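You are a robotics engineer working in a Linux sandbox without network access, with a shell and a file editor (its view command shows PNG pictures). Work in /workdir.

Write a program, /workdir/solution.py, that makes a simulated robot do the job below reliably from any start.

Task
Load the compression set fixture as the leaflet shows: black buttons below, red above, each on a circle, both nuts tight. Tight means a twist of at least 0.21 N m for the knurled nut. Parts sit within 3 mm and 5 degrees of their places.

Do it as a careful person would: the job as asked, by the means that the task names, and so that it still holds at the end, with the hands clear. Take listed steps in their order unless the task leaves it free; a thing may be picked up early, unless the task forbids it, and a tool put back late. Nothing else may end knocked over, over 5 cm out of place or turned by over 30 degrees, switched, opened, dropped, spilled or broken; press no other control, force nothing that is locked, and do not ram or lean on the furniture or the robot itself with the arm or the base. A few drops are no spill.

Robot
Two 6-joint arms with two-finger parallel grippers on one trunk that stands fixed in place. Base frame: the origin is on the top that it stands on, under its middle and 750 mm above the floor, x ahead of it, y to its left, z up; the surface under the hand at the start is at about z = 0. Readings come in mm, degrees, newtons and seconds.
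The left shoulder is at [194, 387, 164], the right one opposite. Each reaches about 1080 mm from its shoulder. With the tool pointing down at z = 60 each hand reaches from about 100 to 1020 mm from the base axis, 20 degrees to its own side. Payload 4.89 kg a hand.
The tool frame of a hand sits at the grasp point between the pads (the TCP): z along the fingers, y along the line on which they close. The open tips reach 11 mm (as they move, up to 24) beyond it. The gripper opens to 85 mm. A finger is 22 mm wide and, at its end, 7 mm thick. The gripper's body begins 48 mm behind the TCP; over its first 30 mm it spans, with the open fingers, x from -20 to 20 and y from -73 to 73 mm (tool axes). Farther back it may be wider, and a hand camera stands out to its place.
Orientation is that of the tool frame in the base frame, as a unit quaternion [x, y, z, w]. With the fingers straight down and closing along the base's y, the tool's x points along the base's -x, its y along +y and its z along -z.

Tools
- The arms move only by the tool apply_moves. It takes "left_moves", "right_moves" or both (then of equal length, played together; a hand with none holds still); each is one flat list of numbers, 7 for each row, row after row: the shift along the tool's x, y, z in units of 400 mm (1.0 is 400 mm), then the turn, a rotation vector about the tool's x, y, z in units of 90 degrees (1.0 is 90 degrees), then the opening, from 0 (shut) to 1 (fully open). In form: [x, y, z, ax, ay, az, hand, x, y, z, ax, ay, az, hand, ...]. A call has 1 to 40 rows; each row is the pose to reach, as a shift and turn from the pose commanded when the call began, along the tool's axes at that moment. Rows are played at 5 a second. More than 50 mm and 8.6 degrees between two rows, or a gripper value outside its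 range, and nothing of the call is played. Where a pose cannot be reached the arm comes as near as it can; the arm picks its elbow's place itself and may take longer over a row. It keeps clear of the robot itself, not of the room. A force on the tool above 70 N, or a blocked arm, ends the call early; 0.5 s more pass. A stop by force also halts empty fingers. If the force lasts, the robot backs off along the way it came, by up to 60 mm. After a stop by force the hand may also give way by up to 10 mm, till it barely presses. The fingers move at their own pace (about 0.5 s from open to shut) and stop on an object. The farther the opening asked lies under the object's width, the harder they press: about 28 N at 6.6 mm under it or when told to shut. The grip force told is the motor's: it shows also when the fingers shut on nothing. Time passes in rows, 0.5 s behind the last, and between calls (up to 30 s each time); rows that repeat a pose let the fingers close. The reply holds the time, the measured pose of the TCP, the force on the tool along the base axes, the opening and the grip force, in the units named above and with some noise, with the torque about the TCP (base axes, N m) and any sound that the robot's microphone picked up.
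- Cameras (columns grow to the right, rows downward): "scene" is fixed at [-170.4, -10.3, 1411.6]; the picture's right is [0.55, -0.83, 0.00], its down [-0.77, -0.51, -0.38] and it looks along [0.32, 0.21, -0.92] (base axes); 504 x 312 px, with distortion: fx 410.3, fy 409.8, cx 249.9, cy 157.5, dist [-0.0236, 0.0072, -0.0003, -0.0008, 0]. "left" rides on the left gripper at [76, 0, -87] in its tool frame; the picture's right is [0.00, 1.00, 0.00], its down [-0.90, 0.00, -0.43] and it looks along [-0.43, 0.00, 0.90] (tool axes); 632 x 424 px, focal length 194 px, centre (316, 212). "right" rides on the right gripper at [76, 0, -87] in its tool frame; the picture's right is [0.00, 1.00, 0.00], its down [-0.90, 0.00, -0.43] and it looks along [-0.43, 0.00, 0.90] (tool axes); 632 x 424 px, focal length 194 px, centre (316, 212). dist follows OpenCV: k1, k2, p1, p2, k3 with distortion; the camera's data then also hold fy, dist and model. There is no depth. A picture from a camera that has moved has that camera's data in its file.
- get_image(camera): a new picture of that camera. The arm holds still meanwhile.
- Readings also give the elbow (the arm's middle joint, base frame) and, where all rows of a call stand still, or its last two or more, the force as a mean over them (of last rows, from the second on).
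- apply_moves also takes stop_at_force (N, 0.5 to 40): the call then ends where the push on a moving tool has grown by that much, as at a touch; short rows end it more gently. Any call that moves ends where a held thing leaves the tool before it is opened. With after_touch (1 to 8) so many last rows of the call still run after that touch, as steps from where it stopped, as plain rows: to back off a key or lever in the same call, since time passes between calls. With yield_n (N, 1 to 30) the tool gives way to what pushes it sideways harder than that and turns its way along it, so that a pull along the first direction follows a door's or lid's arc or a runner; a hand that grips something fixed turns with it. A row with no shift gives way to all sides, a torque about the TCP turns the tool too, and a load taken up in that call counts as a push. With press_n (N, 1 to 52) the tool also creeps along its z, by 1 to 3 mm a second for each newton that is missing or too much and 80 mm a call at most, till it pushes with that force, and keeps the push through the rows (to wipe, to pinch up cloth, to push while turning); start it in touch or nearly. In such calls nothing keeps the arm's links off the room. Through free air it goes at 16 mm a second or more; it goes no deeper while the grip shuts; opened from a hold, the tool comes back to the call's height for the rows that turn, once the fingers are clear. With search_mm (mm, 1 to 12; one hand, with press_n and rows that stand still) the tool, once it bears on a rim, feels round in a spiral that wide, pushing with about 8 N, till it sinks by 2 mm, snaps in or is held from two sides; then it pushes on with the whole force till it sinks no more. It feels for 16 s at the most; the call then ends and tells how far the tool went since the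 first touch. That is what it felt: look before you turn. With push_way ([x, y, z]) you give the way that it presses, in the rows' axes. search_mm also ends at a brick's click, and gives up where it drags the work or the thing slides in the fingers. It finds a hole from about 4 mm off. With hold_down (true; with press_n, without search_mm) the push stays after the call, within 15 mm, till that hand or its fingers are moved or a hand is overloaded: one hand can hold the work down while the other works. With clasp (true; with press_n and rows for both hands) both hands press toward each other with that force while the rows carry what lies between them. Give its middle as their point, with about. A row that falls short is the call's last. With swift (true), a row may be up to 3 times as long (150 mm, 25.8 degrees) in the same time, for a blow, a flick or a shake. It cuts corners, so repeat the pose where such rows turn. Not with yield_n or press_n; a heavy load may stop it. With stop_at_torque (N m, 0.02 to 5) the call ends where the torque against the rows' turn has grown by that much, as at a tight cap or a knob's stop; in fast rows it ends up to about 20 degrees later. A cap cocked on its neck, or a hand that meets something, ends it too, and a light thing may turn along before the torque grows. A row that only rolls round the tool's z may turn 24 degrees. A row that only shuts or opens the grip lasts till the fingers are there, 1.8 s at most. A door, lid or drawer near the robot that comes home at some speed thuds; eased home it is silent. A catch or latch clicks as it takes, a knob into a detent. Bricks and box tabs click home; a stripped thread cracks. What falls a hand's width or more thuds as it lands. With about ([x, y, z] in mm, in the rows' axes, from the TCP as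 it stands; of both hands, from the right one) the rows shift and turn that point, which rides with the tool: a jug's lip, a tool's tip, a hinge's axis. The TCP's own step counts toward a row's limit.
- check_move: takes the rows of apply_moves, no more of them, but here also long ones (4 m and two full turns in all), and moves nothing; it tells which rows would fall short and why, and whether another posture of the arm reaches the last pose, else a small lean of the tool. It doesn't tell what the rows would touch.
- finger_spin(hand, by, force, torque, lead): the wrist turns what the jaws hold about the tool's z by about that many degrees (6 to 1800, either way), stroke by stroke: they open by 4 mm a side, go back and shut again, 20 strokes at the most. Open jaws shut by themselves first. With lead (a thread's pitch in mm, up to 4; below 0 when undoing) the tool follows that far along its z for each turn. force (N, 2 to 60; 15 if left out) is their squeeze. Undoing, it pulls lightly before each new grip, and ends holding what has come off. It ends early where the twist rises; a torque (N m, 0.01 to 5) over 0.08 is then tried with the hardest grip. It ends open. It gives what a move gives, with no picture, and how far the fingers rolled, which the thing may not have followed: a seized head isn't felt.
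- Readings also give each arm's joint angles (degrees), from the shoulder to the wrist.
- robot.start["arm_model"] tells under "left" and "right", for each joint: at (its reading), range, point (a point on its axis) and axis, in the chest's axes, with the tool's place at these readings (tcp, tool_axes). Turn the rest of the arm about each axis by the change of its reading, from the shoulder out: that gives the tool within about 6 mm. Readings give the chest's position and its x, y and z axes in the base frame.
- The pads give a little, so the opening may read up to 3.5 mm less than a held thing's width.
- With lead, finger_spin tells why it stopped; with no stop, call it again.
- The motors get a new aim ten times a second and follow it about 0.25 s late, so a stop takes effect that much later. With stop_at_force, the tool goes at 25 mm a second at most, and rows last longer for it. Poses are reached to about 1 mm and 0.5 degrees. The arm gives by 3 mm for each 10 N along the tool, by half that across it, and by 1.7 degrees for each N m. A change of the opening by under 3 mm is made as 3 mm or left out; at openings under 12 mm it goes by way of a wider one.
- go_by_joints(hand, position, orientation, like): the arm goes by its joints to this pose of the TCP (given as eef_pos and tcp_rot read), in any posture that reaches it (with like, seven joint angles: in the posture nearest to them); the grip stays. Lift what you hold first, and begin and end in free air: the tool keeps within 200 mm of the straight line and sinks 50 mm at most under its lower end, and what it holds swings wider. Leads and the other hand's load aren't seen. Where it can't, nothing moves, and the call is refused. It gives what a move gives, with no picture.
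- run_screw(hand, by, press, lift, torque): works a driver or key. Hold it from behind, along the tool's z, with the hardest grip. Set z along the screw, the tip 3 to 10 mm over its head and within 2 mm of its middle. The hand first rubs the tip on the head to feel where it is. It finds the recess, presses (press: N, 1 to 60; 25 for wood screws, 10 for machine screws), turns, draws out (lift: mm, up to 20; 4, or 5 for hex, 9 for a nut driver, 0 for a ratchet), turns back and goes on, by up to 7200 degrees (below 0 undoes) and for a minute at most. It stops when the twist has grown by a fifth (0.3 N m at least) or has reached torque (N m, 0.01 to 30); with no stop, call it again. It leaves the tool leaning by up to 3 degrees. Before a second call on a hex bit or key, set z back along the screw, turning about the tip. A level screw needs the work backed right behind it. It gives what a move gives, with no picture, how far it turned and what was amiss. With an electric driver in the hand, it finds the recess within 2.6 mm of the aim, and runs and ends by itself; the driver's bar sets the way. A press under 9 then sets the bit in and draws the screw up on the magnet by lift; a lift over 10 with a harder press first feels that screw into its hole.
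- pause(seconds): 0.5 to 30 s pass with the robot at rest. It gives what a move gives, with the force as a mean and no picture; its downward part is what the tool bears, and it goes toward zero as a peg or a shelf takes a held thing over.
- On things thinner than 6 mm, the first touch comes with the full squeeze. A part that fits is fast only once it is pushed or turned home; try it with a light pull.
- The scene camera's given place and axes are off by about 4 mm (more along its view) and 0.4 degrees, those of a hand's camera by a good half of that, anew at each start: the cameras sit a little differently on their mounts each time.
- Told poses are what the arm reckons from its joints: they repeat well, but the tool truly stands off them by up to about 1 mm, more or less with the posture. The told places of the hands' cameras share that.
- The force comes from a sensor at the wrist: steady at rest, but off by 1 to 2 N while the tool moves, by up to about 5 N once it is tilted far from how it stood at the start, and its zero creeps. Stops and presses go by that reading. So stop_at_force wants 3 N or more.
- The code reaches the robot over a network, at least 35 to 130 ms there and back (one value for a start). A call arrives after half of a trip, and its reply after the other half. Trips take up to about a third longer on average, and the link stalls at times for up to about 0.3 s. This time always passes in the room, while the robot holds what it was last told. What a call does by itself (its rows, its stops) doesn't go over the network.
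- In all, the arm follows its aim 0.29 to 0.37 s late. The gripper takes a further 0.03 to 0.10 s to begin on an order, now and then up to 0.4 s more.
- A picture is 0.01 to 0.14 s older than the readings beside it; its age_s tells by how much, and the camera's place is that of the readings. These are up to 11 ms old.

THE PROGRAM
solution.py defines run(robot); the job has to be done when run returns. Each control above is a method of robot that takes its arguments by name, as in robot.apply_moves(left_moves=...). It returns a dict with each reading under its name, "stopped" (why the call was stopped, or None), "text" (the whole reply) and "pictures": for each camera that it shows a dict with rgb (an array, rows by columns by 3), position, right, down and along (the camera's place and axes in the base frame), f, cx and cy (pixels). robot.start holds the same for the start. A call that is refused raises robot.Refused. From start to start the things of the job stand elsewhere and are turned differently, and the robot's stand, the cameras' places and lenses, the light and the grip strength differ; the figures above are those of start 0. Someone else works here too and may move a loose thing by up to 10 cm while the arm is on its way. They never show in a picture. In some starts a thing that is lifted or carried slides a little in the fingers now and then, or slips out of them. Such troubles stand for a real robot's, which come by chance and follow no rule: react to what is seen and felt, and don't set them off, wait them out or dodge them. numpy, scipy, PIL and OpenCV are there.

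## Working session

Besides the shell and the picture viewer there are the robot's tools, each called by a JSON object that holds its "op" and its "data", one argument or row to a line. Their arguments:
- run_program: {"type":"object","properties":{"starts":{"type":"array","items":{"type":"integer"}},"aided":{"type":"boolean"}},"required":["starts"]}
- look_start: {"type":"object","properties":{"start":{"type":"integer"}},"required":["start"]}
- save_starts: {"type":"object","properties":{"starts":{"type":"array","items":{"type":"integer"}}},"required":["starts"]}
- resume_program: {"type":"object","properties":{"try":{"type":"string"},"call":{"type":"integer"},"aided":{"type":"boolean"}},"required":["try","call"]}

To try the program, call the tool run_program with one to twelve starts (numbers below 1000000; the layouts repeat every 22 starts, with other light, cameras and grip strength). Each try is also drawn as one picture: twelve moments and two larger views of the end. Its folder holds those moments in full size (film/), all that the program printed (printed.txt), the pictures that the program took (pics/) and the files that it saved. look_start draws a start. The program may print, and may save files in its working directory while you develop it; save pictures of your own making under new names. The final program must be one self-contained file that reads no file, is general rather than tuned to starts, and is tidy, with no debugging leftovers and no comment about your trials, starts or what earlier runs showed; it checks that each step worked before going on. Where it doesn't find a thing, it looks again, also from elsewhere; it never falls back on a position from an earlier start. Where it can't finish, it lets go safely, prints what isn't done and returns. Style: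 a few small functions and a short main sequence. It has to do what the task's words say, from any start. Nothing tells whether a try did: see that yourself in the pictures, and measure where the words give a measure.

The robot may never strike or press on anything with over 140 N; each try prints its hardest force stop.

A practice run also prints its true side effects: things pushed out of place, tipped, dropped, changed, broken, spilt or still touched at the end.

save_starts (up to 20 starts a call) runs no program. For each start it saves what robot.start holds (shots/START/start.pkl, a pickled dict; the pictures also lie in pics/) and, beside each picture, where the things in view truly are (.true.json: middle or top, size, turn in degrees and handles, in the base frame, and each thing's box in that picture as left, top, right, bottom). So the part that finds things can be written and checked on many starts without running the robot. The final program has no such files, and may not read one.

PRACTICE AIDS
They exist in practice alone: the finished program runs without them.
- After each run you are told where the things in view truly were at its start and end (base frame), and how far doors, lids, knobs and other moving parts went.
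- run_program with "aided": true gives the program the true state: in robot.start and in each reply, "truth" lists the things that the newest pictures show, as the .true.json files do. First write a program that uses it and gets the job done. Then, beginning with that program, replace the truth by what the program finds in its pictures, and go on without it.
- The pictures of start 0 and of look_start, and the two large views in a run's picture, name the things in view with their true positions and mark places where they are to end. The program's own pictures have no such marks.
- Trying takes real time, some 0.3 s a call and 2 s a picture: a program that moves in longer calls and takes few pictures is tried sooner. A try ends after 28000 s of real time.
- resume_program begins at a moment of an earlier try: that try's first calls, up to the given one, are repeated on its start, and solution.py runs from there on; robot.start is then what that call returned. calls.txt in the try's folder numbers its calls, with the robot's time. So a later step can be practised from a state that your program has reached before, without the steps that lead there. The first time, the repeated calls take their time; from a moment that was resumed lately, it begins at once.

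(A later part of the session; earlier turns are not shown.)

```bash
cd /workdir && ls && wc -l src/*.py && cat build.sh && cat tn.py
```

```text
a.txt
b.txt
build.sh
core.py
ds.py
ed.py
exp_a.py
exp_b.py
exp_c.py
exp_head.py
exp_head2.py
exp_nut.py
exp_probe.py
lay.py
lg.py
lib0.py
m1.py
mont.py
pics
places.pkl
rp.py
runs
shots
sm.py
solution.py
src
src_old1
src_old2
src_old3
src_old4
start0
t1.py
t10.py
t11.py
t12.py
t12.txt
t13.py
t14.py
t15.py
t16.py
t17.py
t18.py
t19.py
t2.py
t3.py
t4.py
t5.py
t6.py
t7.py
t8.py
t9.py
tn.py
tr.py
v
xb.sh
  341 src/a_vision.py
  146 src/b_motion.py
   89 src/c_arm.py
  678 src/d_job.py
   82 src/z_dev.py
 1336 total
#!/bin/sh
# ./build.sh dev  -> with logging harness;  ./build.sh -> final
cd /workdir; cat src/a_vision.py src/b_motion.py src/c_arm.py src/d_job.py > core.py
cp core.py solution.py; [ "$1" = dev ] && cat src/z_dev.py >> solution.py
python3 -c "import solution" && wc -l solution.py
import sys,glob,re
# tn.py RUN... : tightening phase: felt heights, twists, snapshots
for d in sorted(sum([glob.glob(f'runs/{a}*') for a in sys.argv[1:]],[])):
    print('==',d); on=False; nip=False; F=0
    for l in open(d+'/log.txt').read().split('\n'):
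        s=l.strip(); on=on or s.startswith('> run_down')
        if not on: continue
        if s.startswith('> run_down'): print('RD',end=' ')
        if s.startswith('> nip_up'): print('NIP',end=' '); nip=0; F=0
        m=re.match(r'> stroke_angle (\w).*\[(.*?)\]( -> (\d+))?$',s)
        if m: v=m[2].split(); print(f"{m[1]} y{float(v[3]):.0f} p{float(v[4]):.0f} s{m[4]}",end=' '); nip=nip if nip is False else 1
        if s.startswith('< feel '): print(s[7:],end=' ')
        if s.startswith('> turn_nut'): print('('+s.split()[-2].split('.')[0]+')',end=' ')
        if s.startswith('!!'): print(s,end=' ')
        m=re.search(r'F \[(\S+), (\S+), \S+\] T \[\S+ \S+ (\S+)\] w (\S+)',s)
        if nip and m and (float(m[4])<34 or 'stop_at_force' in s): print(round(float(m[3])*100),end=' '); F=max(F,abs(complex(float(m[1]),float(m[2]))))
        if s.startswith('< nip_up'): print(s[9:],f'F{F:.0f}',end=' '); nip=False
        if s.startswith('SNAP'): print('|',s[5:])
        elif s.startswith(('< nip_up','< run_down')) and 'SNAP' not in open(d+'/log.txt').read(): print()
```

```bash
cd /workdir && cat src/a_vision.py
```

```text
"""Loads the compression set fixture: rings, black buttons, platen, rings, red buttons, platen, nuts.

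Lengths are in mm and angles in degrees, in the base frame unless a comment says otherwise.
"""
from collections import Counter
from contextlib import suppress
from dataclasses import dataclass
from functools import cache, partial
from itertools import chain, combinations, islice, product

import cv2
import numpy as np
from scipy import ndimage
from scipy.spatial.transform import Rotation

# ---------------------------------------------------------------- the kit

# Tubes and shells belong to the neighbouring kit; they are known so as not to pass for rings and nuts.
WIDTH = {"ring": 24.0, "black": 29.0, "red": 29.0, "nut": 32.0, "platen": 50.0, "base": 80.0,
         "stud": 10.0, "rest": 96.0, "tube": 19.0, "shell": 36.0}
HEIGHT = {"ring": 9.4, "black": 12.5, "red": 12.5, "nut": 18.0, "platen": 8.0, "base": 17.0,
          "stud": 68.0, "rest": 14.0, "tube": 24.0, "shell": 24.0}
LENGTH = {"platen": 188.0, "base": 200.0, "rest": 112.0}
BUTTONS = ("black", "red")
KNURL = (6.0, 17.0)  # from where to where a nut has its full width
CIRCLES, CIRCLE_RADIUS = (-40.0, 0.0, 40.0), 16.15
STUDS, PITCH = (-76.0, 76.0), 1.5
LEAFLET_WIDTH, LEAFLET_DEPTH, LEAFLET_HEIGHT, LEAFLET_SLOPE = 420.0, 193.0, 265.0, 63.0
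UP = np.array([0.0, 0.0, 1.0])


@dataclass(eq=False)
class Thing:
    """A part, given by the middle of its underside; a leaflet, by the middle of its front edge."""
    kind: str
    foot: np.ndarray
    yaw: float = 0.0
    score: float = 1.0

    @property
    def top(self):
        return self.foot + HEIGHT[self.kind] * UP

    def moved(self, shift):
        return Thing(self.kind, self.foot + shift, self.yaw)


def direction(yaw):
    a = np.radians(yaw)
    return np.stack([np.cos(a), np.sin(a), 0 * a], -1)


def bearing(v):
    return np.degrees(np.arctan2(v[..., 1], v[..., 0]))


def wrap(angle, period=360):
    return (angle + period / 2) % period - period / 2


def flat(v):
    return np.hypot(v[..., 0], v[..., 1])


def turn(rotvec):
    return Rotation.from_rotvec(rotvec, degrees=True).as_matrix()


# ---------------------------------------------------------------- pictures

class View:
    """A hand camera's picture; mount is the camera's correction (shift, turn) in its own axes.

    The camera's place is reckoned from the TCP, so that what it sees shares the arm's own error.
    """
    FINGER_ROW, FROM_TCP = 228, np.array([0.0, -31.2, -111.2])

    def __init__(self, picture, tcp, opening, mount):
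        self.picture, self.tcp, self.opening = picture, tcp, opening
        self.remount(mount)
        r, g, b = np.moveaxis(picture["rgb"].astype(np.float32) + 12, -1, 0)
        table = [np.median(c[:self.FINGER_ROW]) for c in (r, g, r / g, g / b)]
        self.grey = (r + g + b) / (3 * table[1])
        self.yellow = np.log(g / b / table[3])
        redness = np.log(r / g / table[2])
        dark = np.clip(1.6 * (0.85 - r / table[0]), 0, 1) * np.clip(2 - 5 * np.maximum(redness, self.yellow), 0, 1)
        brass = np.clip(2.2 * self.yellow, 0, 1) * np.clip(2.5 - 6 * redness, 0, 1)
        self.likeness = {"black": dark, "nut": dark, "shell": dark, "ring": brass, "tube": brass,
                         "red": np.clip(1.4 * redness, 0, 1)}

    def remount(self, mount):
        axes = np.column_stack([self.picture[k] for k in ("right", "down", "along")])
        self.eye = self.tcp + axes @ (self.FROM_TCP + mount[:3])
        self.axes = axes @ turn(mount[3:])

    def pixels(self, points):
        q = (points - self.eye) @ self.axes
        centre = np.array([self.picture["cx"], self.picture["cy"]]) - 0.5
        return q[..., :2] / np.maximum(q[..., 2:], 1) * self.picture["f"] + centre

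    def sample(self, image, points):
        uv = self.pixels(points)
        return ndimage.map_coordinates(image, [uv[..., 1], uv[..., 0]], order=1, mode="nearest")

    def shows(self, points):
        """Whether points lie in the part of the picture that the fingers leave free."""
        u, v = np.moveaxis(self.pixels(points), -1, 0)
        side = abs(u - self.picture["cx"])
        free = self.FINGER_ROW + 0.55 * np.maximum(side - 100, 0) + 90 * (side < 0.75 * self.opening - 8)
        return (side < self.picture["cx"] - 2) & (v > 1) & (v < free)

    def grid(self, z, step):
        """A level grid of points under the camera."""
        half = 1.3 * max(self.eye[2] - z, 150)
        span = np.arange(-half, half, step)
        x, y = np.meshgrid(self.eye[0] + span, self.eye[1] + span, indexing="ij")
        return np.stack([x, y, np.full_like(x, z)], -1)

    def pixel_size(self, point):
        return np.linalg.norm(point - self.eye) / self.picture["f"]


def peaks(score, size, least):
    found = np.argwhere((score == ndimage.maximum_filter(score, size)) & (score > least))
    return sorted(map(tuple, found), key=lambda at: -score[at])


def trace(view, image, points, normals, reach, line=False, axis=UP):
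    """Looks along the normals for a falling edge or a dark line.

    Gives each offset, its contrast, and how the offset changes with a shift of its point.
    """
    steps = np.linspace(-reach, reach, 41)
    pitch, pixel = steps[1] - steps[0], view.pixel_size(points.mean(0))
    profile = view.sample(image, points[:, None] + steps[:, None] * normals[:, None])
    sigma = 0.7 * pixel / pitch
    response = ndimage.gaussian_filter1d(profile - profile.mean(1, keepdims=True), sigma,
                                         order=2 if line else 1, mode="nearest")
    response *= sigma ** 2 / profile.mean(1, keepdims=True) if line else -sigma
    best = response[:, 1:-1].argmax(1) + 1
    low, mid, high = (response[np.arange(len(best)), best + k] for k in (-1, 0, 1))
    offset = steps[best] + pitch * np.clip(0.5 * (high - low) / np.maximum(2 * mid - low - high, 1e-9), -1, 1)
    slope = np.cross(np.cross(axis, normals), points - view.eye)
    return offset, mid, slope / np.sum(slope * normals, 1, keepdims=True)


def robust_solve(rows, values, spread, noise, prior=0.0):
    """Least squares that ignores outliers; the unknowns are expected within spread of prior."""
    x = np.zeros(rows.shape[1])
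    stiffness = (noise / np.asarray(spread, float)) ** 2
    for scale in (8, 4, 2, 1, 1, 1):
        weighted = rows.T / (1 + ((rows @ x - values) / (scale * noise)) ** 2) ** 2
        x = np.linalg.solve(weighted @ rows + np.diag(stiffness), weighted @ values + stiffness * prior)
    return x, np.abs(rows @ x - values)


def merge(things, distance):
    """Joins sightings of the same thing: the best one gives the place, and their scores add up."""
    joined = []
    for thing in sorted(things, key=lambda t: -t.score):
        twin = next((t for t in joined if t.kind == thing.kind and flat(t.foot - thing.foot) < distance), None)
        if twin:
            twin.score += thing.score
        else:
            joined.append(thing)
    return [t for t in joined if not any(o.score > t.score and flat(o.foot - t.foot) < distance for o in joined)]


# ---------------------------------------------------------------- round parts

def fit_round(view, kind, foot):
    """Fits the outline of an upright part near foot; gives None unless it looks like its kind."""
    normals = direction(np.arange(0, 360, 7.5))
    pixel = view.pixel_size(foot)
    radius = WIDTH[kind] / 2 - 0.4 * pixel  # the bright table bleeds over an edge
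    low, high = KNURL if kind == "nut" else (0, HEIGHT[kind])
    for reach in (8, 4, 1.5 + 1.5 * pixel):
        points = foot + radius * normals
        points[:, 2] += np.where(np.sum((points - view.eye) * normals, 1) > 0, high, low)
        offset, contrast, _ = trace(view, view.likeness[kind], points, normals, reach)
        seen = (contrast > 0.025) & view.shows(points)
        x, miss = robust_solve(np.c_[normals[:, :2], np.ones(len(normals))][seen], offset[seen], [9, 9, 0.3], 0.5)
        foot = foot + [x[0], x[1], 0]
    support = np.sum(miss < 0.4 + 0.4 * pixel) / len(normals)
    thing = Thing(kind, foot, score=(support - 0.5) / pixel / (1 + x[2] ** 2))
    thing.score *= face_match(view, thing)
    return thing if support > 0.68 and abs(x[2]) < 0.6 + 0.25 * pixel and thing.score > 0 else None


def face_match(view, thing):
    """From 0 to 1: all parts have a broad face, and buttons carry white lettering unless turned over."""
    def face(image, radii):
        return view.sample(image, thing.top + np.array(radii)[:, None, None] * direction(np.arange(0, 360, 15)))

    rim = np.array([0.7, 0.8]) * WIDTH[thing.kind] / 2
    lettering = np.percentile(face(view.grey, [2, 4, 6, 8]), 85) - np.median(face(view.grey, rim))
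    filled = np.percentile(face(view.likeness[thing.kind], rim), 30)
    if thing.kind == "black":
        return (filled > 0.3) * (1 if lettering > 0.3 else 0.4)
    if thing.kind == "nut":
        return filled > 0.3 and lettering < 0.3
    return filled > 0.15


def find_rounds(view, z=0.0):
    """All buttons, rings and nuts that the picture shows standing at height z."""
    step, found = 2.0, []
    grid = view.grid(z + 7, step)
    shown = view.shows(grid)
    for kind, image in view.likeness.items():
        plan, sigma = view.sample(image, grid), WIDTH[kind] / 3.5 / step
        blob = ndimage.gaussian_filter(plan, sigma) - ndimage.gaussian_filter(plan, 1.6 * sigma)
        for at in peaks(blob * shown, 7, 0.03 if kind == "ring" else 0.08)[:30]:
            found.append(fit_round(view, kind, grid[at] - 7 * UP))
    return merge([t for t in found if t], 12)


# ---------------------------------------------------------------- base and platens

def trace_circles(view, middle, axes, reach):
    """Measures the three printed circles against a plate's pose: points, offsets, slopes."""
    normals = np.tile(direction(np.arange(0, 360, 6)), (3, 1)) @ axes.T
    points = middle + np.repeat(CIRCLES, 60)[:, None] * axes[:, 0] + CIRCLE_RADIUS * normals
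    offset, contrast, slope = trace(view, view.grey, points, normals, reach, line=True, axis=axes[:, 2])
    seen = contrast > 0.008
    return points[seen], offset[seen], slope[seen]


def rigid_rows(points, slope, pivot):
    return np.c_[slope, np.radians(np.cross(points - pivot, slope))]


def fit_circles(view, middle, axes, lift=0.01, lean=0.001, reaches=(3.5, 2.5, 2.5)):
    """Refines a plate's pose; lift and lean are how freely it may rise and tilt. Also gives the share seen."""
    for reach in reaches:
        points, offset, slope = trace_circles(view, middle, axes, reach)
        x, miss = robust_solve(rigid_rows(points, slope, middle), offset, [5, 5, lift, lean, lean, 5], 0.3)
        middle, axes = middle + x[:3], turn(x[3:]) @ axes
    return middle, axes, np.sum(miss < 0.45 * view.pixel_size(middle)) / 180


def side_contrast(view, middle, axes, kind):
    """How clearly a plate's two long edges show where they would be for that kind."""
    along = middle + np.linspace(-90, 90, 37)[:, None] * axes[:, 0]
    total = 0
    for side in (-axes[:, 1], axes[:, 1]):
        inner, outer = (along + (WIDTH[kind] / 2 + d) * side for d in (-2, 2))
        total += np.median(sum(abs(view.sample(i, inner) - view.sample(i, outer)) for i in (view.grey, view.yellow)))
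    return total


def find_plates(view, z=20.0):
    """The bare base and platens with their tops near height z, by their rows of three circles."""
    grid = view.grid(z, 1.0)
    plan = np.log(view.sample(view.grey, grid))
    lines = np.clip(cv2.morphologyEx(cv2.GaussianBlur(plan, (0, 0), 0.7), cv2.MORPH_BLACKHAT, np.ones((6, 6))), 0, 0.1)
    gap = np.abs(np.hypot(*np.mgrid[-22:23, -22:23]) - CIRCLE_RADIUS)
    on, off = gap < 1.2, (gap > 3) & (gap < 5.5)
    score = cv2.filter2D(lines, -1, on / on.sum() - off / off.sum()) * view.shows(grid)
    centres = np.array([grid[at] for at in peaks(score, 21, 0.02)[:30]]).reshape(-1, 3)
    found = []
    for i, j in np.argwhere(np.triu(np.abs(flat(centres[:, None] - centres) - 2 * CIRCLES[2]) < 5)):
        middle, axes = (centres[i] + centres[j]) / 2, turn(bearing(centres[j] - centres[i]) * UP)
        middle, axes, support = fit_circles(view, middle, axes, lift=5, lean=2)
        if support > 0.7:
            kind = max(("base", "platen"), key=lambda k: side_contrast(view, middle, axes, k))
            found.append(Thing(kind, middle - HEIGHT[kind] * UP, bearing(axes[:, 0]), support / view.pixel_size(middle)))
    return merge(found, 25)


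def adjust_camera(views, plate):
    """Solves for the camera's mount and a plate's place together, from pictures at several yaws."""
    mount, middle, yaw = np.zeros(6), plate.top, plate.yaw
    for reach in (7, 5, 3, 2.5, 2.5):
        rows, offsets = [], []
        for view in views:
            view.remount(mount)
            points, offset, slope = trace_circles(view, middle, turn(yaw * UP), reach)
            camera = -rigid_rows(points, slope, view.eye) @ np.kron(np.eye(2), view.axes)
            rows.append(np.c_[camera, rigid_rows(points, slope, middle)[:, [0, 1, 5]]])
            offsets.append(offset)
        x, miss = robust_solve(np.vstack(rows), np.hstack(offsets), [0.7] * 3 + [0.1] * 3 + [9] * 3, 0.3,
                               np.r_[-mount, 0, 0, 0])
        mount, middle, yaw = mount + x[:6], middle + [x[6], x[7], 0], yaw + x[8]
    found = Thing(plate.kind, middle - HEIGHT[plate.kind] * UP, yaw)
    return (mount, found) if np.sum(miss < 0.45) > 90 * len(views) else None


# ---------------------------------------------------------------- the table

TABLE_STEP = 3.0
TABLE = np.stack(np.meshgrid(np.arange(0, 660, TABLE_STEP), np.arange(-600, 900, TABLE_STEP), [0.0],
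                             indexing="ij"), -1)[:, :, 0]


def find_leaflets(views):
    """The standing leaflets, by the long straight edge where the yellowish table meets white card."""
    votes, count = 0, 0
    for view in views:
        near, far = TABLE - [7, 0, 0], TABLE + [4, 0, 0]
        paler = view.sample(view.yellow, near) - view.sample(view.yellow, far)
        plain = (view.sample(view.grey, far) > 0.5) & (view.sample(view.yellow, near) < 0.2)
        shown = view.shows(far) & view.shows(near)
        votes, count = votes + shown * (np.clip(paler / 0.06, -1, 1) * plain - 0.4), count + shown
    edge = (votes / np.maximum(count, 1)).astype(np.float32)
    yaws = np.arange(-20, 20.1, 1.0)
    offsets = np.moveaxis(np.mgrid[-30:31, -75:76, 0:1], 0, -1)[:, :, 0] * TABLE_STEP
    scores = []
    for yaw in yaws:
        line = np.exp(-(offsets @ direction(yaw) / 4) ** 2) * (abs(offsets @ direction(yaw + 90)) < LEAFLET_WIDTH / 2)
        scores.append(cv2.filter2D(edge, -1, line / line.sum(), borderType=cv2.BORDER_CONSTANT))
    best, which = np.max(scores, 0), np.argmax(scores, 0)
    found = merge([Thing("leaflet", TABLE[at], yaws[which[at]], best[at]) for at in peaks(best, 31, 0.17)], 300)
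    return [align_sides(views, leaflet) for leaflet in found]


def align_sides(views, leaflet):
    """Shifts a leaflet along its front edge to where its two sloping sides show."""
    across, slope = direction(leaflet.yaw + 90), np.radians(LEAFLET_SLOPE)
    rising = np.cos(slope) * direction(leaflet.yaw) + np.sin(slope) * UP
    shifts, total = np.arange(-60, 60.0), 0
    for side in (-across, across):
        edge = leaflet.foot + LEAFLET_WIDTH / 2 * side + np.arange(5, 280, 8)[:, None] * rising
        edges = edge + shifts[:, None, None] * across
        for view in views:
            step = abs(view.sample(view.grey, edges + 2 * side) - view.sample(view.grey, edges - 2 * side))
            tint = view.sample(view.yellow, edges + 3 * side) - view.sample(view.yellow, edges - 3 * side)
            total += np.sum((np.minimum(step, 0.08) + np.clip(tint, -0.1, 0.1)) * view.shows(edge), 1)
    return Thing("leaflet", leaflet.foot + shifts[np.argmax(total)] * across, leaflet.yaw, leaflet.score)


def find_clutter(views, parts):
    """For each cell of the table, the distance to the nearest thing on it that is not one of parts."""
    least = np.full(TABLE.shape[:2], 2.0)
    for view in views:
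        odd = view.sample(np.max(list(view.likeness.values()), 0), TABLE + 6 * UP)
        least = np.where(view.shows(TABLE + 6 * UP) & (flat(TABLE - view.eye) < view.eye[2]), np.minimum(least, odd), least)
    taken = (least > 0.5) & (least < 2)
    for part in parts:
        taken &= flat(TABLE - part.foot) > WIDTH[part.kind] / 2 + 9
    return ndimage.distance_transform_edt(~ndimage.binary_opening(taken, np.ones((2, 2)))) * TABLE_STEP
```

```bash
cd /workdir && cat src/b_motion.py src/c_arm.py src/z_dev.py
```

```text
# ---------------------------------------------------------------- the arms' geometry

# A pose is the TCP's x, y, z and the tool's yaw, pitch and roll away from pointing straight down.
DOWN = np.diag([-1.0, 1.0, -1.0])
ARM_FOOT = {"left": np.array([60.0, 420.0, 0.0]), "right": np.array([60.0, -420.0, 0.0])}
INWARD = {"left": -1, "right": 1}
SHOULDER, UPPER_ARM, FOREARM, ARM_OFFSET, WRIST_LINK, WRIST_TO_TCP = 164, 425, 392, 134, 100, 242
LEAST_WRIST_RADIUS, LEAST_SPAN, LONGEST_SPAN = 211, 160, 811
FULLY_OPEN, JAW_PLAY, SQUEEZE, PAD_HALF_WIDTH, FINGER_THICKNESS = 85.0, 11.0, 8.0, 11.0, 7.0


def tool_axes(poses):
    return Rotation.from_euler("ZYX", poses[..., 3:], degrees=True).as_matrix() @ DOWN


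def shifted(pose, shift):
    return np.r_[pose[:3] + shift, pose[3:]]


def backed_off(pose, distance):
    return shifted(pose, -distance * tool_axes(pose)[:, 2])


def fingertip(opening):
    """How far the fingers reach beyond the TCP; they swing on links 57 mm long."""
    return np.sqrt(57.15 ** 2 - (opening / 2 - 5.9) ** 2) - 32.95


def tip_corner(pose):
    """The lowest corner of the shut fingertips."""
    axes = tool_axes(pose)
    return pose[:3] + axes @ np.r_[-np.sign(axes[2, :2]) * [PAD_HALF_WIDTH, FINGER_THICKNESS], fingertip(0)]


def on_tips(point, pose):
    """The pose, turned nearly as the given one, at which the shut fingers stand on the point by one corner."""
    pose = np.r_[point, pose[3:] + [0, 2, 2]]
    middle = point + fingertip(0) * tool_axes(pose)[:, 2]
    return shifted(pose, point - np.r_[middle[:2], tip_corner(pose)[2]])


def posture(hand, poses):
    """For rows of poses: spheres along the arm, its heading, its wrist's roll and its slack in reach."""
    axes = tool_axes(poses)
    wrist = poses[:, :3] - WRIST_TO_TCP * axes[:, :, 2]
    out = wrist - ARM_FOOT[hand]
    heading = bearing(out) - INWARD[hand] * np.degrees(np.arcsin(np.minimum(ARM_OFFSET / flat(out), 1)))
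    ahead, left = direction(heading), direction(heading + 90)
    link = np.cross(axes[:, :, 2], left)
    link /= np.linalg.norm(link, axis=1, keepdims=True)
    roll = np.degrees(np.arctan2(np.sum(link * axes[:, :, 1], 1), -np.sum(link * axes[:, :, 0], 1)))
    aside, root = INWARD[hand] * ARM_OFFSET * left, ARM_FOOT[hand] + SHOULDER * UP
    knuckle = wrist - WRIST_LINK * link - aside
    span = np.linalg.norm(knuckle - root, axis=1)
    rise = np.arctan2(knuckle[:, 2] - SHOULDER, np.sum((knuckle - root) * ahead, 1)) + np.arccos(
        np.clip((UPPER_ARM ** 2 + span ** 2 - FOREARM ** 2) / (2 * UPPER_ARM * span), -1, 1))
    elbow = root + UPPER_ARM * (np.cos(rise)[:, None] * ahead + np.sin(rise)[:, None] * UP)
    links = [(root + aside, elbow + aside, 62, 7), (root + aside, root + aside, 88, 1),
             (elbow, knuckle, 50, 8), (knuckle + aside, wrist, 55, 3)]
    spheres = np.concatenate([np.insert(np.linspace(a, b, n, axis=1), 3, r, 2) for a, b, r, n in links], 1)
    return spheres, heading, -roll, np.min([flat(out) - LEAST_WRIST_RADIUS, span - LEAST_SPAN, LONGEST_SPAN - span], 0)


def unwound(hand, pose):
    """The same pose with the yaw that the wrist's limited roll gives it."""
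    _, heading, roll, _ = posture(hand, pose[None])
    return np.r_[pose[:3], heading + roll + wrap(pose[3] - heading - roll), pose[4:]]


def pose_of(hand, position, axes):
    return unwound(hand, np.r_[position, Rotation.from_matrix(axes @ DOWN).as_euler("ZYX", degrees=True)])


def hand_spheres(opening):
    """The gripper and its camera as rows of x, y, z and radius, in the tool frame."""
    tip, half = fingertip(opening), opening / 2
    finger = [(x, half + 4, tip - z, 4) for x in (-7, 0, 7) for z in (4, 12, 20, 28)]
    finger += [(0, half + 14, tip - 42, 15), (0, half / 2 + 30, -48, 18), (0, half / 5 + 45, -66, 21), (0, 15, -70, 22)]
    body = [(0, 0, -100, 42), (0, 0, -140, 45), (0, 0, -190, 45), (45, 0, -120, 28), (80, 0, -95, 32)]
    return np.vstack([finger, np.array(finger) * [1, -1, 1, 1], body])


def carried(poses, spheres):
    """Spheres of the tool frame at each of the poses."""
    centres = poses[:, None, :3] + spheres[:, :3] @ np.swapaxes(tool_axes(poses), 1, 2)
    return np.concatenate([centres, np.broadcast_to(spheres[:, 3:], centres.shape[:2] + (1,))], 2)


def straight(start, goal, step=42.0):
    change = goal - start
    count = np.ceil(max(np.linalg.norm(change[:3]) / step, np.linalg.norm(change[3:]) / 7, 1))
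    return np.linspace(start, goal, int(count) + 1)[1:]


def screwing(pose, axis, angle, step=8.4):
    """A path from the pose on that turns clockwise about an upright axis and follows a nut down its stud."""
    return np.array([np.r_[axis + turn(-by * UP) @ (pose[:3] - axis) - PITCH * by / 360 * UP, pose[3] - by, pose[4:]]
                     for by in np.linspace(0, angle, int(np.ceil(abs(angle) / step)) + 1)])


def with_margin(stops):
    """The same poses a few mm aside, on each side in turn."""
    return [np.array([shifted(stop, 5 * direction(side)) for stop in stops]) for side in range(0, 360, 90)]


def arc(hand, start, goal):
    """A path that bends round the arm's own foot."""
    def polar(pose):
        return np.r_[bearing(pose[:3] - ARM_FOOT[hand]), flat(pose[:3] - ARM_FOOT[hand]), pose[2:]]

    a, b = polar(start), polar(goal)
    length = np.linalg.norm((b - a)[:3] * [np.radians(max(a[1], b[1])), 1, 1])
    steps = np.linspace(a, b, int(np.ceil(max(length / 42, np.linalg.norm((b - a)[3:]) / 7, 1))) + 1)[1:]
    return np.c_[(ARM_FOOT[hand] + steps[:, 1:2] * direction(steps[:, 0]))[:, :2], steps[:, 2:]]


# ---------------------------------------------------------------- obstacles

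def outside(*gaps):
    """Distance to a body, from the gaps to its faces."""
    return np.linalg.norm(np.maximum(gaps, 0), axis=0) + np.minimum(np.max(gaps, 0), 0)


def distance_to(thing, points):
    along, across, up = np.moveaxis((points - thing.foot) @ turn(thing.yaw * UP), -1, 0)
    if thing.kind == "leaflet":
        sin, cos = np.sin(np.radians(LEAFLET_SLOPE)), np.cos(np.radians(LEAFLET_SLOPE))
        slope = np.max([up * cos - along * sin, along - LEAFLET_DEPTH, up - LEAFLET_HEIGHT], 0)
        return outside(slope, abs(across) - LEAFLET_WIDTH / 2) - 8
    if thing.kind in LENGTH:
        return outside(abs(along) - LENGTH[thing.kind] / 2, abs(across) - WIDTH[thing.kind] / 2, up - HEIGHT[thing.kind])
    return outside(np.hypot(along, across) - WIDTH[thing.kind] / 2, up - HEIGHT[thing.kind])


def from_nearer_foot(thing):
    return min((thing.foot - foot for foot in ARM_FOOT.values()), key=flat)


def distance_to_trunk(points):
    """Distance to the arms' feet and the camera pole; close by, the robot's own check has the last word."""
    x, y, z = np.moveaxis(points, -1, 0)
    feet = np.hypot(x - 60, abs(y) - 420)
    return np.min([outside(feet - 87, z - 100), outside(feet - 72, z - 235),
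                   outside(x - 66, -60 - x, abs(y) - 26, z - 78), np.hypot(x + 0.2 * z + 5, y) - 25], 0)


# ---------------------------------------------------------------- moving an arm

class Trouble(Exception):
    """A step that did not work."""


class Arm:
    """One arm with its latest readings, its camera and what it holds."""

    def __init__(self, robot, hand):
        self.robot, self.hand = robot, hand
        self.opening, self.mount, self.parked = FULLY_OPEN, np.zeros(6), False
        self.held = self.held_foot = self.held_axes = None
        self.read(robot.start)

    def read(self, reply):
        self.axes = Rotation.from_quat(reply[f"{self.hand}_tcp_rot"]).as_matrix()
        self.pose = pose_of(self.hand, reply[f"{self.hand}_eef_pos"], self.axes)
        self.gap, self.twist = reply[f"{self.hand}_opening"], reply[f"{self.hand}_ft_torque"][2]
        return reply

    def rows(self, path, openings=None):
        turns = Rotation.from_matrix(self.axes.T @ tool_axes(path)).as_rotvec(degrees=True)
        for before, this in zip(turns, turns[1:]):
            if np.linalg.norm(this - before) > 180:
                this -= 360 * this / np.linalg.norm(this)
        shifts = (path[:, :3] - self.pose[:3]) @ self.axes
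        rows = np.c_[shifts / 400, turns / 90, np.broadcast_to(openings or self.opening, len(path)) / FULLY_OPEN]
        return {f"{self.hand}_moves": rows.ravel().tolist()}

    def play(self, path, rest=2, **options):
        """Follows the path and rests at its end; tells whether it was stopped on the way."""
        path = np.vstack([path] + [path[-1]] * rest)
        for piece in np.array_split(path, -(-len(path) // 24)):
            stopped = self.read(self.robot.apply_moves(**self.rows(piece), **options))["stopped"]
            if self.held and not -5 < self.gap - WIDTH[self.held.kind] < 2:
                kind, self.held = self.held.kind, None
                raise Trouble(f"a {kind} did not stay in the hand")
            if stopped:
                return True
        return False

    def go(self, goal, step=42.0, **options):
        return self.play(straight(self.pose, goal, step), **options)

    def can_follow(self, path, onward=()):
        """Asks the robot whether it reaches every pose without meeting itself."""
        some = path[np.unique(np.linspace(0, len(path) - 1, 28).round().astype(int))]
        try:
            return "fall short" not in self.robot.check_move(**self.rows(np.vstack([some, *onward])))["text"]
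        except self.robot.Refused:
            return False

    def look(self):
        picture = self.robot.get_image(camera=self.hand)["pictures"][self.hand]
        return View(picture, self.pose[:3], self.gap, self.mount)

    def set_jaws(self, opening):
        self.opening = opening
        self.play(self.pose[None], rest=3)

    def grip(self, part):
        """Shuts the jaws on the part and notes where in the hand it lies; the jaws centre it."""
        self.held = part
        self.set_jaws(WIDTH[part.kind] - SQUEEZE)
        self.held_foot = (part.foot - self.pose[:3]) @ self.axes * [1, 0, 1]
        self.held_axes = self.axes.T @ turn(part.yaw * UP)

    def foot_of_held(self):
        return self.pose[:3] + self.axes @ self.held_foot

    def release(self):
        self.held = None
        self.set_jaws(min(self.gap + JAW_PLAY, FULLY_OPEN))

    def stroke(self, path):
        """Grips a nut, takes it along the path, lets go and comes back."""
        openings = [self.opening] + [WIDTH["nut"] - SQUEEZE] * len(path) + [self.opening] * (len(path) + 1)
        self.read(self.robot.apply_moves(**self.rows(np.vstack([path[0], path, path[::-1], path[0]]), openings)))

    def spheres(self):
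        if self.held is None:
            return hand_spheres(self.opening)
        length, width = (size.get(self.held.kind, WIDTH[self.held.kind]) for size in (LENGTH, WIDTH))
        body = np.stack(np.meshgrid(np.linspace(4 - length / 2, length / 2 - 4, int(length // 12)),
                                    [4 - width / 2, 0, width / 2 - 4], [4]), -1).reshape(-1, 3)
        return np.vstack([hand_spheres(self.gap), np.insert(self.held_foot + body @ self.held_axes.T, 3, 4, 1)])


# ================= development harness (not part of the final program) =================
import pickle as _pk, time as _tm, traceback as _tb, functools as _ft
np.set_printoptions(suppress=True, precision=2, linewidth=220)
TRACED = 'survey calibrate adjust_camera fetch deliver thread_on start_nut stroke_angle inspect hover park set_aside look_closely search regroup see_fixture see_held_platen lower draw_out reaches feel feel_platen turn_nut run_down nip_up stand_back'.split()
_L = []; _P = []; _depth = [0]
def _say(*a):
    _L.append('  ' * _depth[0] + ' '.join(str(x) for x in a))
def _fmt(x):
    if isinstance(x, Thing): return f"{x.kind}{x.foot.round(2)}y{x.yaw:.1f}"
    if isinstance(x, Arm): return x.hand
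    if isinstance(x, (Workplace, View)): return ''
    if isinstance(x, np.ndarray): return str(x.round(2)) if x.size <= 9 else f'arr{x.shape}'
    if isinstance(x, (list, tuple)): return '(' + ','.join(_fmt(y) for y in x) + ')' if len(x) < 5 else f'list{len(x)}'
    if isinstance(x, float): return f'{x:.2f}'
    return str(x)
_stack = []
def _snap(place):
    T = getattr(place.arms[0].robot, 'truth', None) or []; b = [x for x in T if x['name'] == 'fixture base']
    if not b: return
    c = np.array(b[0]['centre']); R = turn(b[0]['yaw'] * UP).T; o = []
    for x in T:
        q = R @ (np.array(x['centre']) - c); k = x['name'].split()[-1][0]
        if k in 'bn' and x is not b[0] and abs(q[0]) < 100 and abs(q[1]) < 40: o.append((k, x['centre'][2] > 33, round(q[0]), f"{q[0]:.0f},{q[1]:.0f}" if k == 'b' else f"n{x['centre'][2]:.0f}@{x['yaw']:.0f}"))
    _say(f"SNAP t{place.arms[0].robot.t:.0f}", c[:2], ' '.join(x[3] for x in sorted(o)))
def _trace(name):
    if name not in globals(): return
    f = globals()[name]
    @_ft.wraps(f)
    def g(*a, **k):
        n = len(_L); _say('>', name, *[_fmt(x) for x in a]); _depth[0] += 1; _stack.append((name, [_pk.loads(_pk.dumps(x.__dict__)) if isinstance(x, Thing) else x if isinstance(x,(tuple,str,np.ndarray)) else None for x in a]))
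        try: r = f(*a, **k)
        except Trouble as e:
            if not getattr(e,'told',0): _say('!! TROUBLE', e); e.told = 1
            raise
        finally: _depth[0] -= 1; _stack.pop()
        if name == 'see_fixture' and r: r0 = r; r = a[0].base
        if name == 'see_held_platen' and a[0].held.kind == 'platen': _say('held', a[0].held_foot, Rotation.from_matrix(a[0].axes @ a[0].held_axes).as_euler('ZYX', degrees=True))
        if len(_L) == n + 1:
            if name == 'park' and r: _L.pop()
            else: _L[-1] += ' -> ' + _fmt(r)
        else: _say('<', name, _fmt(r))
        if name in ('run_down', 'nip_up', 'stand_back'): _snap(a[0])
        return bool(r) if name == 'see_fixture' else r
    globals()[name] = g
for _n in TRACED: _trace(_n)
class _Spy:
    def __init__(s, r): s.truth = None; s.r = r; s.start = r.start; s.Refused = r.Refused; s.n = 0; s.t = r.start['time']; s.place = None; s.last = dict(r.start)
    def __getattr__(s, name):
        def call(**k):
            s.n += 1
            try: o = getattr(s.r, name)(**k)
            except s.Refused as e:
                _say(f'#{s.n}', name, 'REFUSED', e); raise
            if name == 'finger_spin' and not hasattr(_Spy, 'k'): _Spy.k = 1; _say([(a, b) for a, b in o.items() if not a.startswith(('left', 'right', 'text', 'pictures', 'truth','chest'))])
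            if o.get('truth'): s.truth = o['truth']
            h = k.get('hand') or k.get('camera') or ('left' if 'left_moves' in k else 'right')
            opt = {a: b for a, b in k.items() if not a.endswith('_moves')}
            if name == 'get_image':
                arm = [a for a in s.place.arms if a.hand == h][0]; p = dict(o['pictures'][h]); p['rgb'] = cv2.imencode('.png', p['rgb'])[1]
                _P.append(dict(n=s.n, hand=h, pic=p, truth=o.get('truth'), pose=arm.pose, gap=arm.gap, mount=arm.mount, stack=list(_stack), loaded=len(s.place.loaded),
                               held=arm.held and (arm.held.kind, arm.held_foot, arm.held_axes), base=s.place.base and dict(s.place.base.__dict__)))
                _say(f'#{s.n} pic', len(_P) - 1, *([(t['centre'], t['yaw']) for t in o.get('truth') or [] if 'nut' in t['name'] or 'base' in t['name']] if len(s.place.loaded) > 12 else []))
            elif name == 'check_move':
                if 'short' in o['text']: _say(f'#{s.n} check', o['text'][:20], o['text'][o['text'].find('(row'):][:90])
            else:
                s.t = o['time']; e = Rotation.from_matrix(Rotation.from_quat(o[h + '_tcp_rot']).as_matrix() @ DOWN).as_euler('ZYX', degrees=True)
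                _say(f'#{s.n} t{s.t:.0f}', name if name != 'apply_moves' else f"{h[0]}{len(k[h + '_moves']) // 7}", opt or '', o[h + '_eef_pos'], e.round(1), 'F', o[h + '_contact_force'], 'T', o[h + '_ft_torque'], 'w', o[h + '_opening'], o[h + '_grip_force'], 
                     *[l.replace('; the commanded pose is now the measured one','').replace('the force on the tool changed by as much as was asked','force') for l in o['text'].split('\n') if not l.startswith(('time', 'left_', 'right_', 'chest', 'left j', 'right j')) and l.strip()])
            return o
        return call
_run = run; _init = Workplace.__init__
def run(robot):
    spy = _Spy(robot); t0 = _tm.time()
    def init(self, r): _init(self, r); spy.place = self
    Workplace.__init__ = init
    try: _run(spy)
    except Exception: _say(_tb.format_exc()); print(_tb.format_exc()[-600:])
    finally:
        print(f'loaded {len(spy.place.loaded)} sim {spy.t:.0f}s calls {spy.n} pics {len(_P)} real {_tm.time() - t0:.0f}s')
        open('log.txt', 'w').write('\n'.join(_L) + '\n'); _pk.dump(_P, open('pics.pkl', 'wb'))
```

```bash
cd /workdir && sed -n 1,360p src/d_job.py
```

```text
# ---------------------------------------------------------------- the workplace

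# The leaflet's order: each part's kind, its place along the base and the height of its underside.
STACK = ([("ring", at, 17.0) for at in STUDS] + [("black", at, 17.0) for at in CIRCLES] + [("platen", 0.0, 29.5)]
         + [("ring", at, 37.5) for at in STUDS] + [("red", at, 37.5) for at in CIRCLES] + [("platen", 0.0, 50.0)]
         + [("nut", at, 66.0) for at in STUDS])
PARK = {"left": (-351, 669, 430, 165, 0, 0), "right": (437, -286, 400, 0, 0, 0)}
LOOKOUTS = {"left": [(390, 450, 220, 0), (380, 620, 220, 0), (170, 660, 220, 60)],
            "right": [(530, 80, 330, 0), (350, 20, 220, 0), (190, 60, 220, 0), (200, 240, 220, 0), (370, 290, 220, 0)]}
LOOKOUT_CHANGES = [(0, 0, 0, 0), (30, 50, -50, 50), (30, -50, -50, -50)]
LOOK_DISTANCE = 80.0


class Workplace:
    """The two arms and all that is known to stand on the table."""

    def __init__(self, robot):
        self.arms = [Arm(robot, hand) for hand in ARM_FOOT]
        self.parts, self.loaded, self.base, self.bumps = [], [], None, 0
        self.tries = Counter()  # how often each arm and lean was tried for the step in hand
        self.furniture = [Thing("leaflet", np.array([440.0, y, 0])) for y in (-400, 0, 400, 800)]
        self.clutter = np.full(TABLE.shape[:2], 99.0)

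    def other(self, arm):
        return self.arms[arm is self.arms[0]]

    def working_arm(self):
        return min(self.arms, key=lambda arm: arm.parked)

    def seat(self, step):
        kind, along, height = step
        return Thing(kind, self.base.foot + along * direction(self.base.yaw) + height * UP, self.base.yaw)

    def fixture(self):
        steps = [("base", 0, 0)] + [("stud", at, 0) for at in STUDS] + self.loaded
        return [self.seat(step) for step in steps] if self.base else []

    def deck(self):
        """The fixture's uppermost plate."""
        return [thing for thing in self.fixture() if thing.kind in LENGTH][-1]

    def obstacles(self):
        return self.parts + self.furniture + self.fixture()

    def loose(self, kind):
        return [part for part in self.parts if part.kind == kind]

    def missing(self):
        return [step for step in STACK if step not in self.loaded]

    def lacks(self, kind):
        return len(self.loose(kind)) < sum(step[0] == kind for step in self.missing())

    def distance(self, points, things):
        cells = np.moveaxis(points[..., :2] - TABLE[0, 0, :2], -1, 0) / TABLE_STEP
        clutter = outside(ndimage.map_coordinates(self.clutter, cells, order=1, cval=99) - 2, points[..., 2] - 28)
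        return np.min([clutter] + [distance_to(thing, points) for thing in things], 0)

    def room(self, arm, poses, spheres, things):
        """For each pose, the least gap between arm and things, the hand's gap to the robot, and the slack in reach."""
        links, _, roll, slack = posture(arm.hand, poses)
        hand = carried(poses, spheres)
        both = np.concatenate([links, hand], 1)
        gap = np.min(self.distance(both[..., :3], things) - both[..., 3], 1)
        trunk = np.min(distance_to_trunk(hand[..., :3]) - hand[..., 3], 1)
        upper_arm = np.linalg.norm(hand[:, :, None, :3] - links[:, None, :7, :3], axis=3).min(2) - hand[..., 3] - 82
        return gap, np.minimum(trunk, upper_arm.min(1)), np.where(abs(roll) < 168, slack, -1)


def routes(place, arm, goal):
    """Free ways to the goal pose, best first."""
    start, things, found = arm.pose, place.obstacles(), []
    hub = ARM_FOOT[arm.hand] + {"left": [270, 10, 0], "right": [240, 540, 0]}[arm.hand]
    for height in (125, 220, 340):
        first, last = (np.r_[pose[:2], max(height, pose[2]), pose[3:]] for pose in (start, goal))
        turned_first, turned_last = np.r_[first[:3], goal[3:]], np.r_[last[:3], start[3:]]
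        via = np.r_[hub[:2], height]
        for middle in ([], [turned_first], [turned_last], [np.r_[via, start[3:]], np.r_[via, goal[3:]]]):
            stops = [start, first, *middle, last, goal]
            legs = [arc(arm.hand, a, b) for a, b in zip(stops, stops[1:]) if np.abs(a - b).max() > 3]
            path = np.vstack(legs + [goal])
            gap, trunk, slack = place.room(arm, np.vstack([path, (path[1:] + path[:-1]) / 2]), arm.spheres(), things)
            wound = np.abs([unwound(arm.hand, pose) - pose for pose in path[::3]]).max() > 90
            if min(gap.min(), trunk.min(), slack.min()) > 0 and not wound:
                found.append((len(path) + 30 * np.exp(-gap.min() / 8) + 90 * np.exp(-trunk.min() / 15), path))
    return [path for _, path in sorted(found, key=lambda route: route[0])]


def way(place, arm, goal, onward=()):
    """The best path to the goal from which the arm can also go onward, if there is one."""
    return next((path for path in routes(place, arm, goal)[:3] if arm.can_follow(path, onward)), None)


def follow(place, arm, path):
    """Takes the arm along the path; where it meets something, it backs off."""
    arm.parked, behind = False, np.vstack([arm.pose, arm.pose, path[:-2]])
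    if arm.play(path):
        place.bumps += 1
        arm.go(behind[np.linalg.norm(path - arm.pose, axis=1).argmin()])
    if np.linalg.norm(arm.pose[:3] - path[-1, :3]) > 8:
        raise Trouble("the arm was stopped on its way")


def travel(place, arm, goal):
    """Takes the arm to the goal, and tells whether there was a way."""
    path = way(place, arm, goal)
    if path is not None:
        follow(place, arm, path)
    return path is not None


def park(place, arm):
    """Takes the arm out of the other one's way, and tells whether it could."""
    arm.parked = arm.parked or travel(place, arm, np.array(PARK[arm.hand], float))
    return arm.parked


# ---------------------------------------------------------------- finding things

def views_from(place, arm, lookouts):
    """Pictures from those of the lookouts (x, y, z and yaw) that the arm reaches."""
    for lookout in lookouts:
        if park(place, place.other(arm)) and travel(place, arm, unwound(arm.hand, np.r_[lookout, 0, 0])):
            yield arm.look()


def views_of_table(place, change):
    for arm in sorted(place.arms, key=lambda arm: arm.parked):
        arm.opening = FULLY_OPEN
        yield from views_from(place, arm, np.add(LOOKOUTS[arm.hand], change))


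def views_of(place, arm, spot):
    """Pictures of a spot: from where the hand is, then from other sides."""
    yield arm.look()
    yaws = arm.pose[3] + np.array([90, -90, 0, 180, 45, -45])
    yield from views_from(place, arm, np.c_[spot * [1, 1, 0] + 45 * direction(yaws) + 120 * UP, yaws])


def survey(place):
    """Finds the base, the parts and whatever else stands on the table."""
    views = []
    for change in LOOKOUT_CHANGES:
        views += views_of_table(place, change)
        plates = merge([plate for view in views for plate in find_plates(view)], 25)
        bases = [Thing("base", plate.foot * [1, 1, 0], plate.yaw) for plate in plates if plate.kind == "base"]
        place.parts = [Thing("platen", np.r_[plate.foot[:2], HEIGHT["rest"]], plate.yaw)
                       for plate in plates if plate.kind == "platen"]
        if bases and not place.lacks("platen"):
            break
    if not bases:
        raise Trouble("the fixture's base was not found")
    place.base = bases[0]
    if direction(place.base.yaw) @ from_nearer_foot(place.base) > 0:
        place.base.yaw += 180  # the stud by the robot comes last, as an arm's shoulder may not pass over its nut
    place.furniture = find_leaflets(views) + [Thing("rest", part.foot * [1, 1, 0], part.yaw) for part in place.parts]
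    place.parts += [part for part in merge([p for view in views for p in find_rounds(view)], 16) if is_loose(place, part)]
    place.clutter = find_clutter(views, place.parts)


def calibrate(place, arm):
    """Finds the camera's true mount by looking at the base, or else at a platen, from all round."""
    for plate in [place.base] + place.loose("platen"):
        heading = posture(arm.hand, np.r_[plate.top, 0, 0, 0][None])[1][0]
        turns = ((0, 200), (-135, 125), (-45, 125), (45, 125), (135, 125), (135, 200))
        views = list(views_from(place, arm, [np.r_[plate.foot[:2], z, heading + roll] for roll, z in turns]))
        result = len(views) > 2 and adjust_camera(views, plate)
        if result:
            arm.mount = result[0]
            place.base = result[1] if plate is place.base else place.base
            return


def is_loose(place, part):
    """Whether a round part could stand as it was seen, on the table or on a plate, and is not yet loaded."""
    others = [thing for thing in place.obstacles() if thing.kind in LENGTH or thing.kind == "leaflet"] + place.fixture()
    borne = part.foot[2] == 0 or any(distance_to(thing, part.foot - UP) < 0 for thing in others)
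    return borne and all(distance_to(thing, part.foot + 9 * UP) > 8 for thing in others)


def notice(place, view):
    """Brings the loose parts up to date with a picture; gives those that it shows."""
    levels = {0.0} | {round(plate.top[2], 1) for plate in [place.deck()] + place.loose("platen") if view.shows(plate.top)}
    seen = [part for z in levels for part in find_rounds(view, z) if is_loose(place, part)]
    seen += [plate for plate in find_plates(view, 15.0) if plate.kind == "platen" and flat(plate.foot - place.base.foot) > 40]
    seen = merge([part for part in seen if flat(part.foot - view.eye) < max(view.eye[2], 185)], 16)
    place.parts = seen + [old for old in place.parts if all(flat(old.foot - new.foot) > 16 for new in seen)]
    return seen


def search(place, kind):
    """Looks round the hand, then over the whole table, till no part of the kind is lacking."""
    arm = place.working_arm()
    nearby = views_of(place, arm, arm.pose[:3])
    for view in chain(nearby, *(views_of_table(place, change) for change in LOOKOUT_CHANGES)):
        notice(place, view)
        if not place.lacks(kind):
            return


def see_fixture(place, view):
    """Takes the base's place from the circles or the two rings on its uppermost plate, if the picture shows them."""
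    z = place.deck().top[2]
    fits = [fit_circles(view, np.r_[plate.foot[:2], z], turn(plate.yaw * UP))
            for plate in find_plates(view, z) if abs(plate.top[2] - z) < 2.5]
    rings = [part.foot for part in find_rounds(view, z) if part.kind == "ring"]
    marks = [(middle, axes[:, 0]) for middle, axes, _ in fits]
    marks += [((a + b) / 2, a - b) for a, b in combinations(rings, 2) if abs(flat(a - b) - 2 * STUDS[1]) < 2.5]
    for middle, along in marks[:1]:
        place.base = Thing("base", middle * [1, 1, 0], place.base.yaw + wrap(bearing(along) - place.base.yaw, 180))
    return bool(marks)


def see_held_platen(arm):
    """Finds how a platen lies in the hand; it may have slid down or tipped."""
    if arm.held.kind != "platen":
        return
    view, axes = arm.look(), arm.axes @ arm.held_axes
    top = arm.foot_of_held() + HEIGHT["platen"] * axes[:, 2]
    fits = [fit_circles(view, top - slide * UP, axes, 5, 5, (7, 5, 3, 2.5, 2.5)) for slide in (0, 4, 8, 12)]
    top, axes, support = max(fits, key=lambda fit: fit[2])
    if support > 0.55:
        arm.held_foot, arm.held_axes = (top - HEIGHT["platen"] * axes[:, 2] - arm.pose[:3]) @ arm.axes, arm.axes.T @ axes


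# ---------------------------------------------------------------- picking

UPRIGHT = (0, 0)
LEANS = [(pitch, 0) for pitch in range(-36, 49, 12)]
STROKES = np.arange(45, 151, 15)  # how far the hand may turn a nut before it grips anew
PLATEN_END = 70.0  # where a platen is held to be slid, from its middle
SLIDE = 12.0  # how far down a part may have slid in the fingers


def lean_of(pose):
    return tuple(12 * np.round(pose[4:] / 12))


def grasp_pose(part, yaw, lean, tips=1.5):
    """The pose at which the shut fingers hold the part where it stands, their tips so far above its underside."""
    pose = np.r_[part.foot, yaw, lean]
    axes, pitch = tool_axes(pose), np.radians(lean[0])
    end = tips + PAD_HALF_WIDTH * abs(np.sin(pitch))
    towards_corner = np.clip(15 * pitch, -8, 8) * np.cos(pitch) * direction(yaw)
    return shifted(pose, end * UP - towards_corner - fingertip(WIDTH[part.kind] - 2) * axes[:, 2])


def stances(place, arm, part, lean):
    """Costs and poses at which the arm could hold the part where it stands, best first."""
    yaws = part.yaw + np.arange(0, 360, 180 if part.kind == "platen" else 15)
    poses = np.array([unwound(arm.hand, grasp_pose(part, yaw, lean)) for yaw in yaws])
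    above = [np.array([backed_off(pose, back) for pose in poses]) for back in (0, 15, 35, 55, LOOK_DISTANCE)]
    things = [t for t in place.obstacles() if t.kind == "leaflet"
              or t.top[2] > part.foot[2] + 3 and (t.kind != part.kind or flat(t.foot - part.foot) > 8)]
    gap, trunk, slack = np.min([place.room(arm, p, hand_spheres(WIDTH[part.kind] + JAW_PLAY), things) for p in above], 0)
    cost = (8 * np.exp(-gap / 4) + 23 * np.exp(-trunk / 12) + 3 * np.exp(-slack / 10) + 1.5 * max(lean[0] / 12, -lean[0] / 8) ** 1.5
            + (posture(arm.hand, poses)[2] / 130) ** 2 + abs(poses[:, 3] - arm.pose[3]) / 400
            + 3 * arm.parked + place.tries[arm, lean] ** 2)
    free = np.flatnonzero((gap > 1) & (trunk > 0) & (slack > 0))
    return [(cost[i], poses[i]) for i in free[np.argsort(cost[free])]]


def best_stroke(ways, pose):
    """Cost and angle of the best clockwise turn from the pose that stays among the free stances."""
    costs = {round((pose[3] - free[3]) / 15): cost for cost, free in ways}
    return min((max(costs.get(i, np.inf) for i in range(angle // 15 + 1)) + 600 / angle, angle) for angle in STROKES)


def seat_stances(place, arm, seat, lean):
    """The stances at a seat; at a nut's, the hand needs room to turn."""
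    ways = stances(place, arm, seat, lean)
    if seat.kind == "nut":
        ways = [(cost, pose) for _, pose in ways if (cost := best_stroke(ways, pose)[0]) < np.inf]
    return sorted(ways, key=lambda way: way[0])


def approach(place, arm, poses, rise):
    """The first of the poses that the arm reaches from rise above, and the path to a look's distance before it."""
    for pose in poses if park(place, place.other(arm)) else []:
        start = backed_off(pose, LOOK_DISTANCE)
        onward = with_margin([start, shifted(pose, rise * UP), shifted(pose, -3 * UP)])
        path = [] if np.abs(start - arm.pose).max() < 5 else way(place, arm, start, onward)
        if path is not None:
            return pose, path
    return None, []


def hover(place, arm, poses, rise=0.0):
    """Takes the arm to a look's distance before one of the poses; gives that pose, or None."""
    pose, path = approach(place, arm, poses, rise)
    if len(path):
        follow(place, arm, path)
    return pose


def rise_over(seat):
    """From how far above its seat a part is lowered."""
    return SLIDE + (10 if seat.kind in BUTTONS else HEIGHT["stud"] - seat.foot[2])


def reaches(place, seat, arm, lean):
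    return approach(place, arm, [pose for _, pose in seat_stances(place, arm, seat, lean)], rise_over(seat))[0] is not None


def grips(place, step):
    """Ways to take a part for the step; those that do not lead straight to the seat cost more."""
    for arm, lean in product(place.arms, LEANS):
        onward = seat_stances(place, arm, place.seat(step), lean)
        for part, along in product(place.loose(step[0]), (0, -PLATEN_END, PLATEN_END) if step[0] == "platen" else [0]):
            off_centre, direct = along * direction(part.yaw), bool(onward) and not along
            extra = onward[0][0] if direct else 50 + abs(along) / 2
            on_fixture = distance_to(place.deck(), part.foot) < 1
            if ways := stances(place, arm, part.moved(off_centre), lean):
                yield ways[0][0] + extra - 80 * on_fixture, [pose for _, pose in ways[:8]], arm, part, off_centre, direct


def choose_grip(place, step):
    """Brings a hand before the part that is best to take for the step."""
    reaches_seat = cache(partial(reaches, place, place.seat(step)))
    for _, poses, arm, part, off_centre, direct in sorted(grips(place, step), key=lambda grip: grip[0]):
        arm.opening, lean = WIDTH[part.kind] + JAW_PLAY, lean_of(poses[0])
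        if (not direct or reaches_seat(arm, lean)) and (pose := hover(place, arm, poses)) is not None:
            place.tries[arm, lean] += 1
            return arm, pose, part, off_centre, direct
    raise Trouble(f"no {step[0]} was found within reach")


def look_closely(place, arm, part):
    """The part as the hand's camera now shows it."""
    place.parts.remove(part)
    for view in views_of(place, arm, part.foot):
        for seen in notice(place, view):
            if seen.kind == part.kind and flat(seen.foot - part.foot) < 8:
                return seen
        if not place.lacks(part.kind):
            break
    raise Trouble(f"a {part.kind} is not where it was")


def reach_down(arm, pose):
    arm.go(backed_off(pose, 26))
    if arm.go(pose, step=5, stop_at_force=8):
        raise Trouble("something is in the fingers' way")


def draw_out(place, arm):
    """Slides the platen that is held by one end a little away from the robot; its rest may come along."""
    platen = arm.held
    shift = 28 * max(direction(platen.yaw + np.array([90, -90])), key=lambda across: across @ from_nearer_foot(platen))
    arm.go(shifted(arm.pose, shift), step=5, stop_at_force=20)
    arm.release()
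    place.parts.append(platen.moved(shift))
    place.furniture += [thing.moved(shift) for thing in place.furniture if thing.kind == "rest"]


def fetch(place, step):
    """Picks up a part for the step; gives the arm that holds it and the hand's lean."""
    if place.lacks(step[0]):
```

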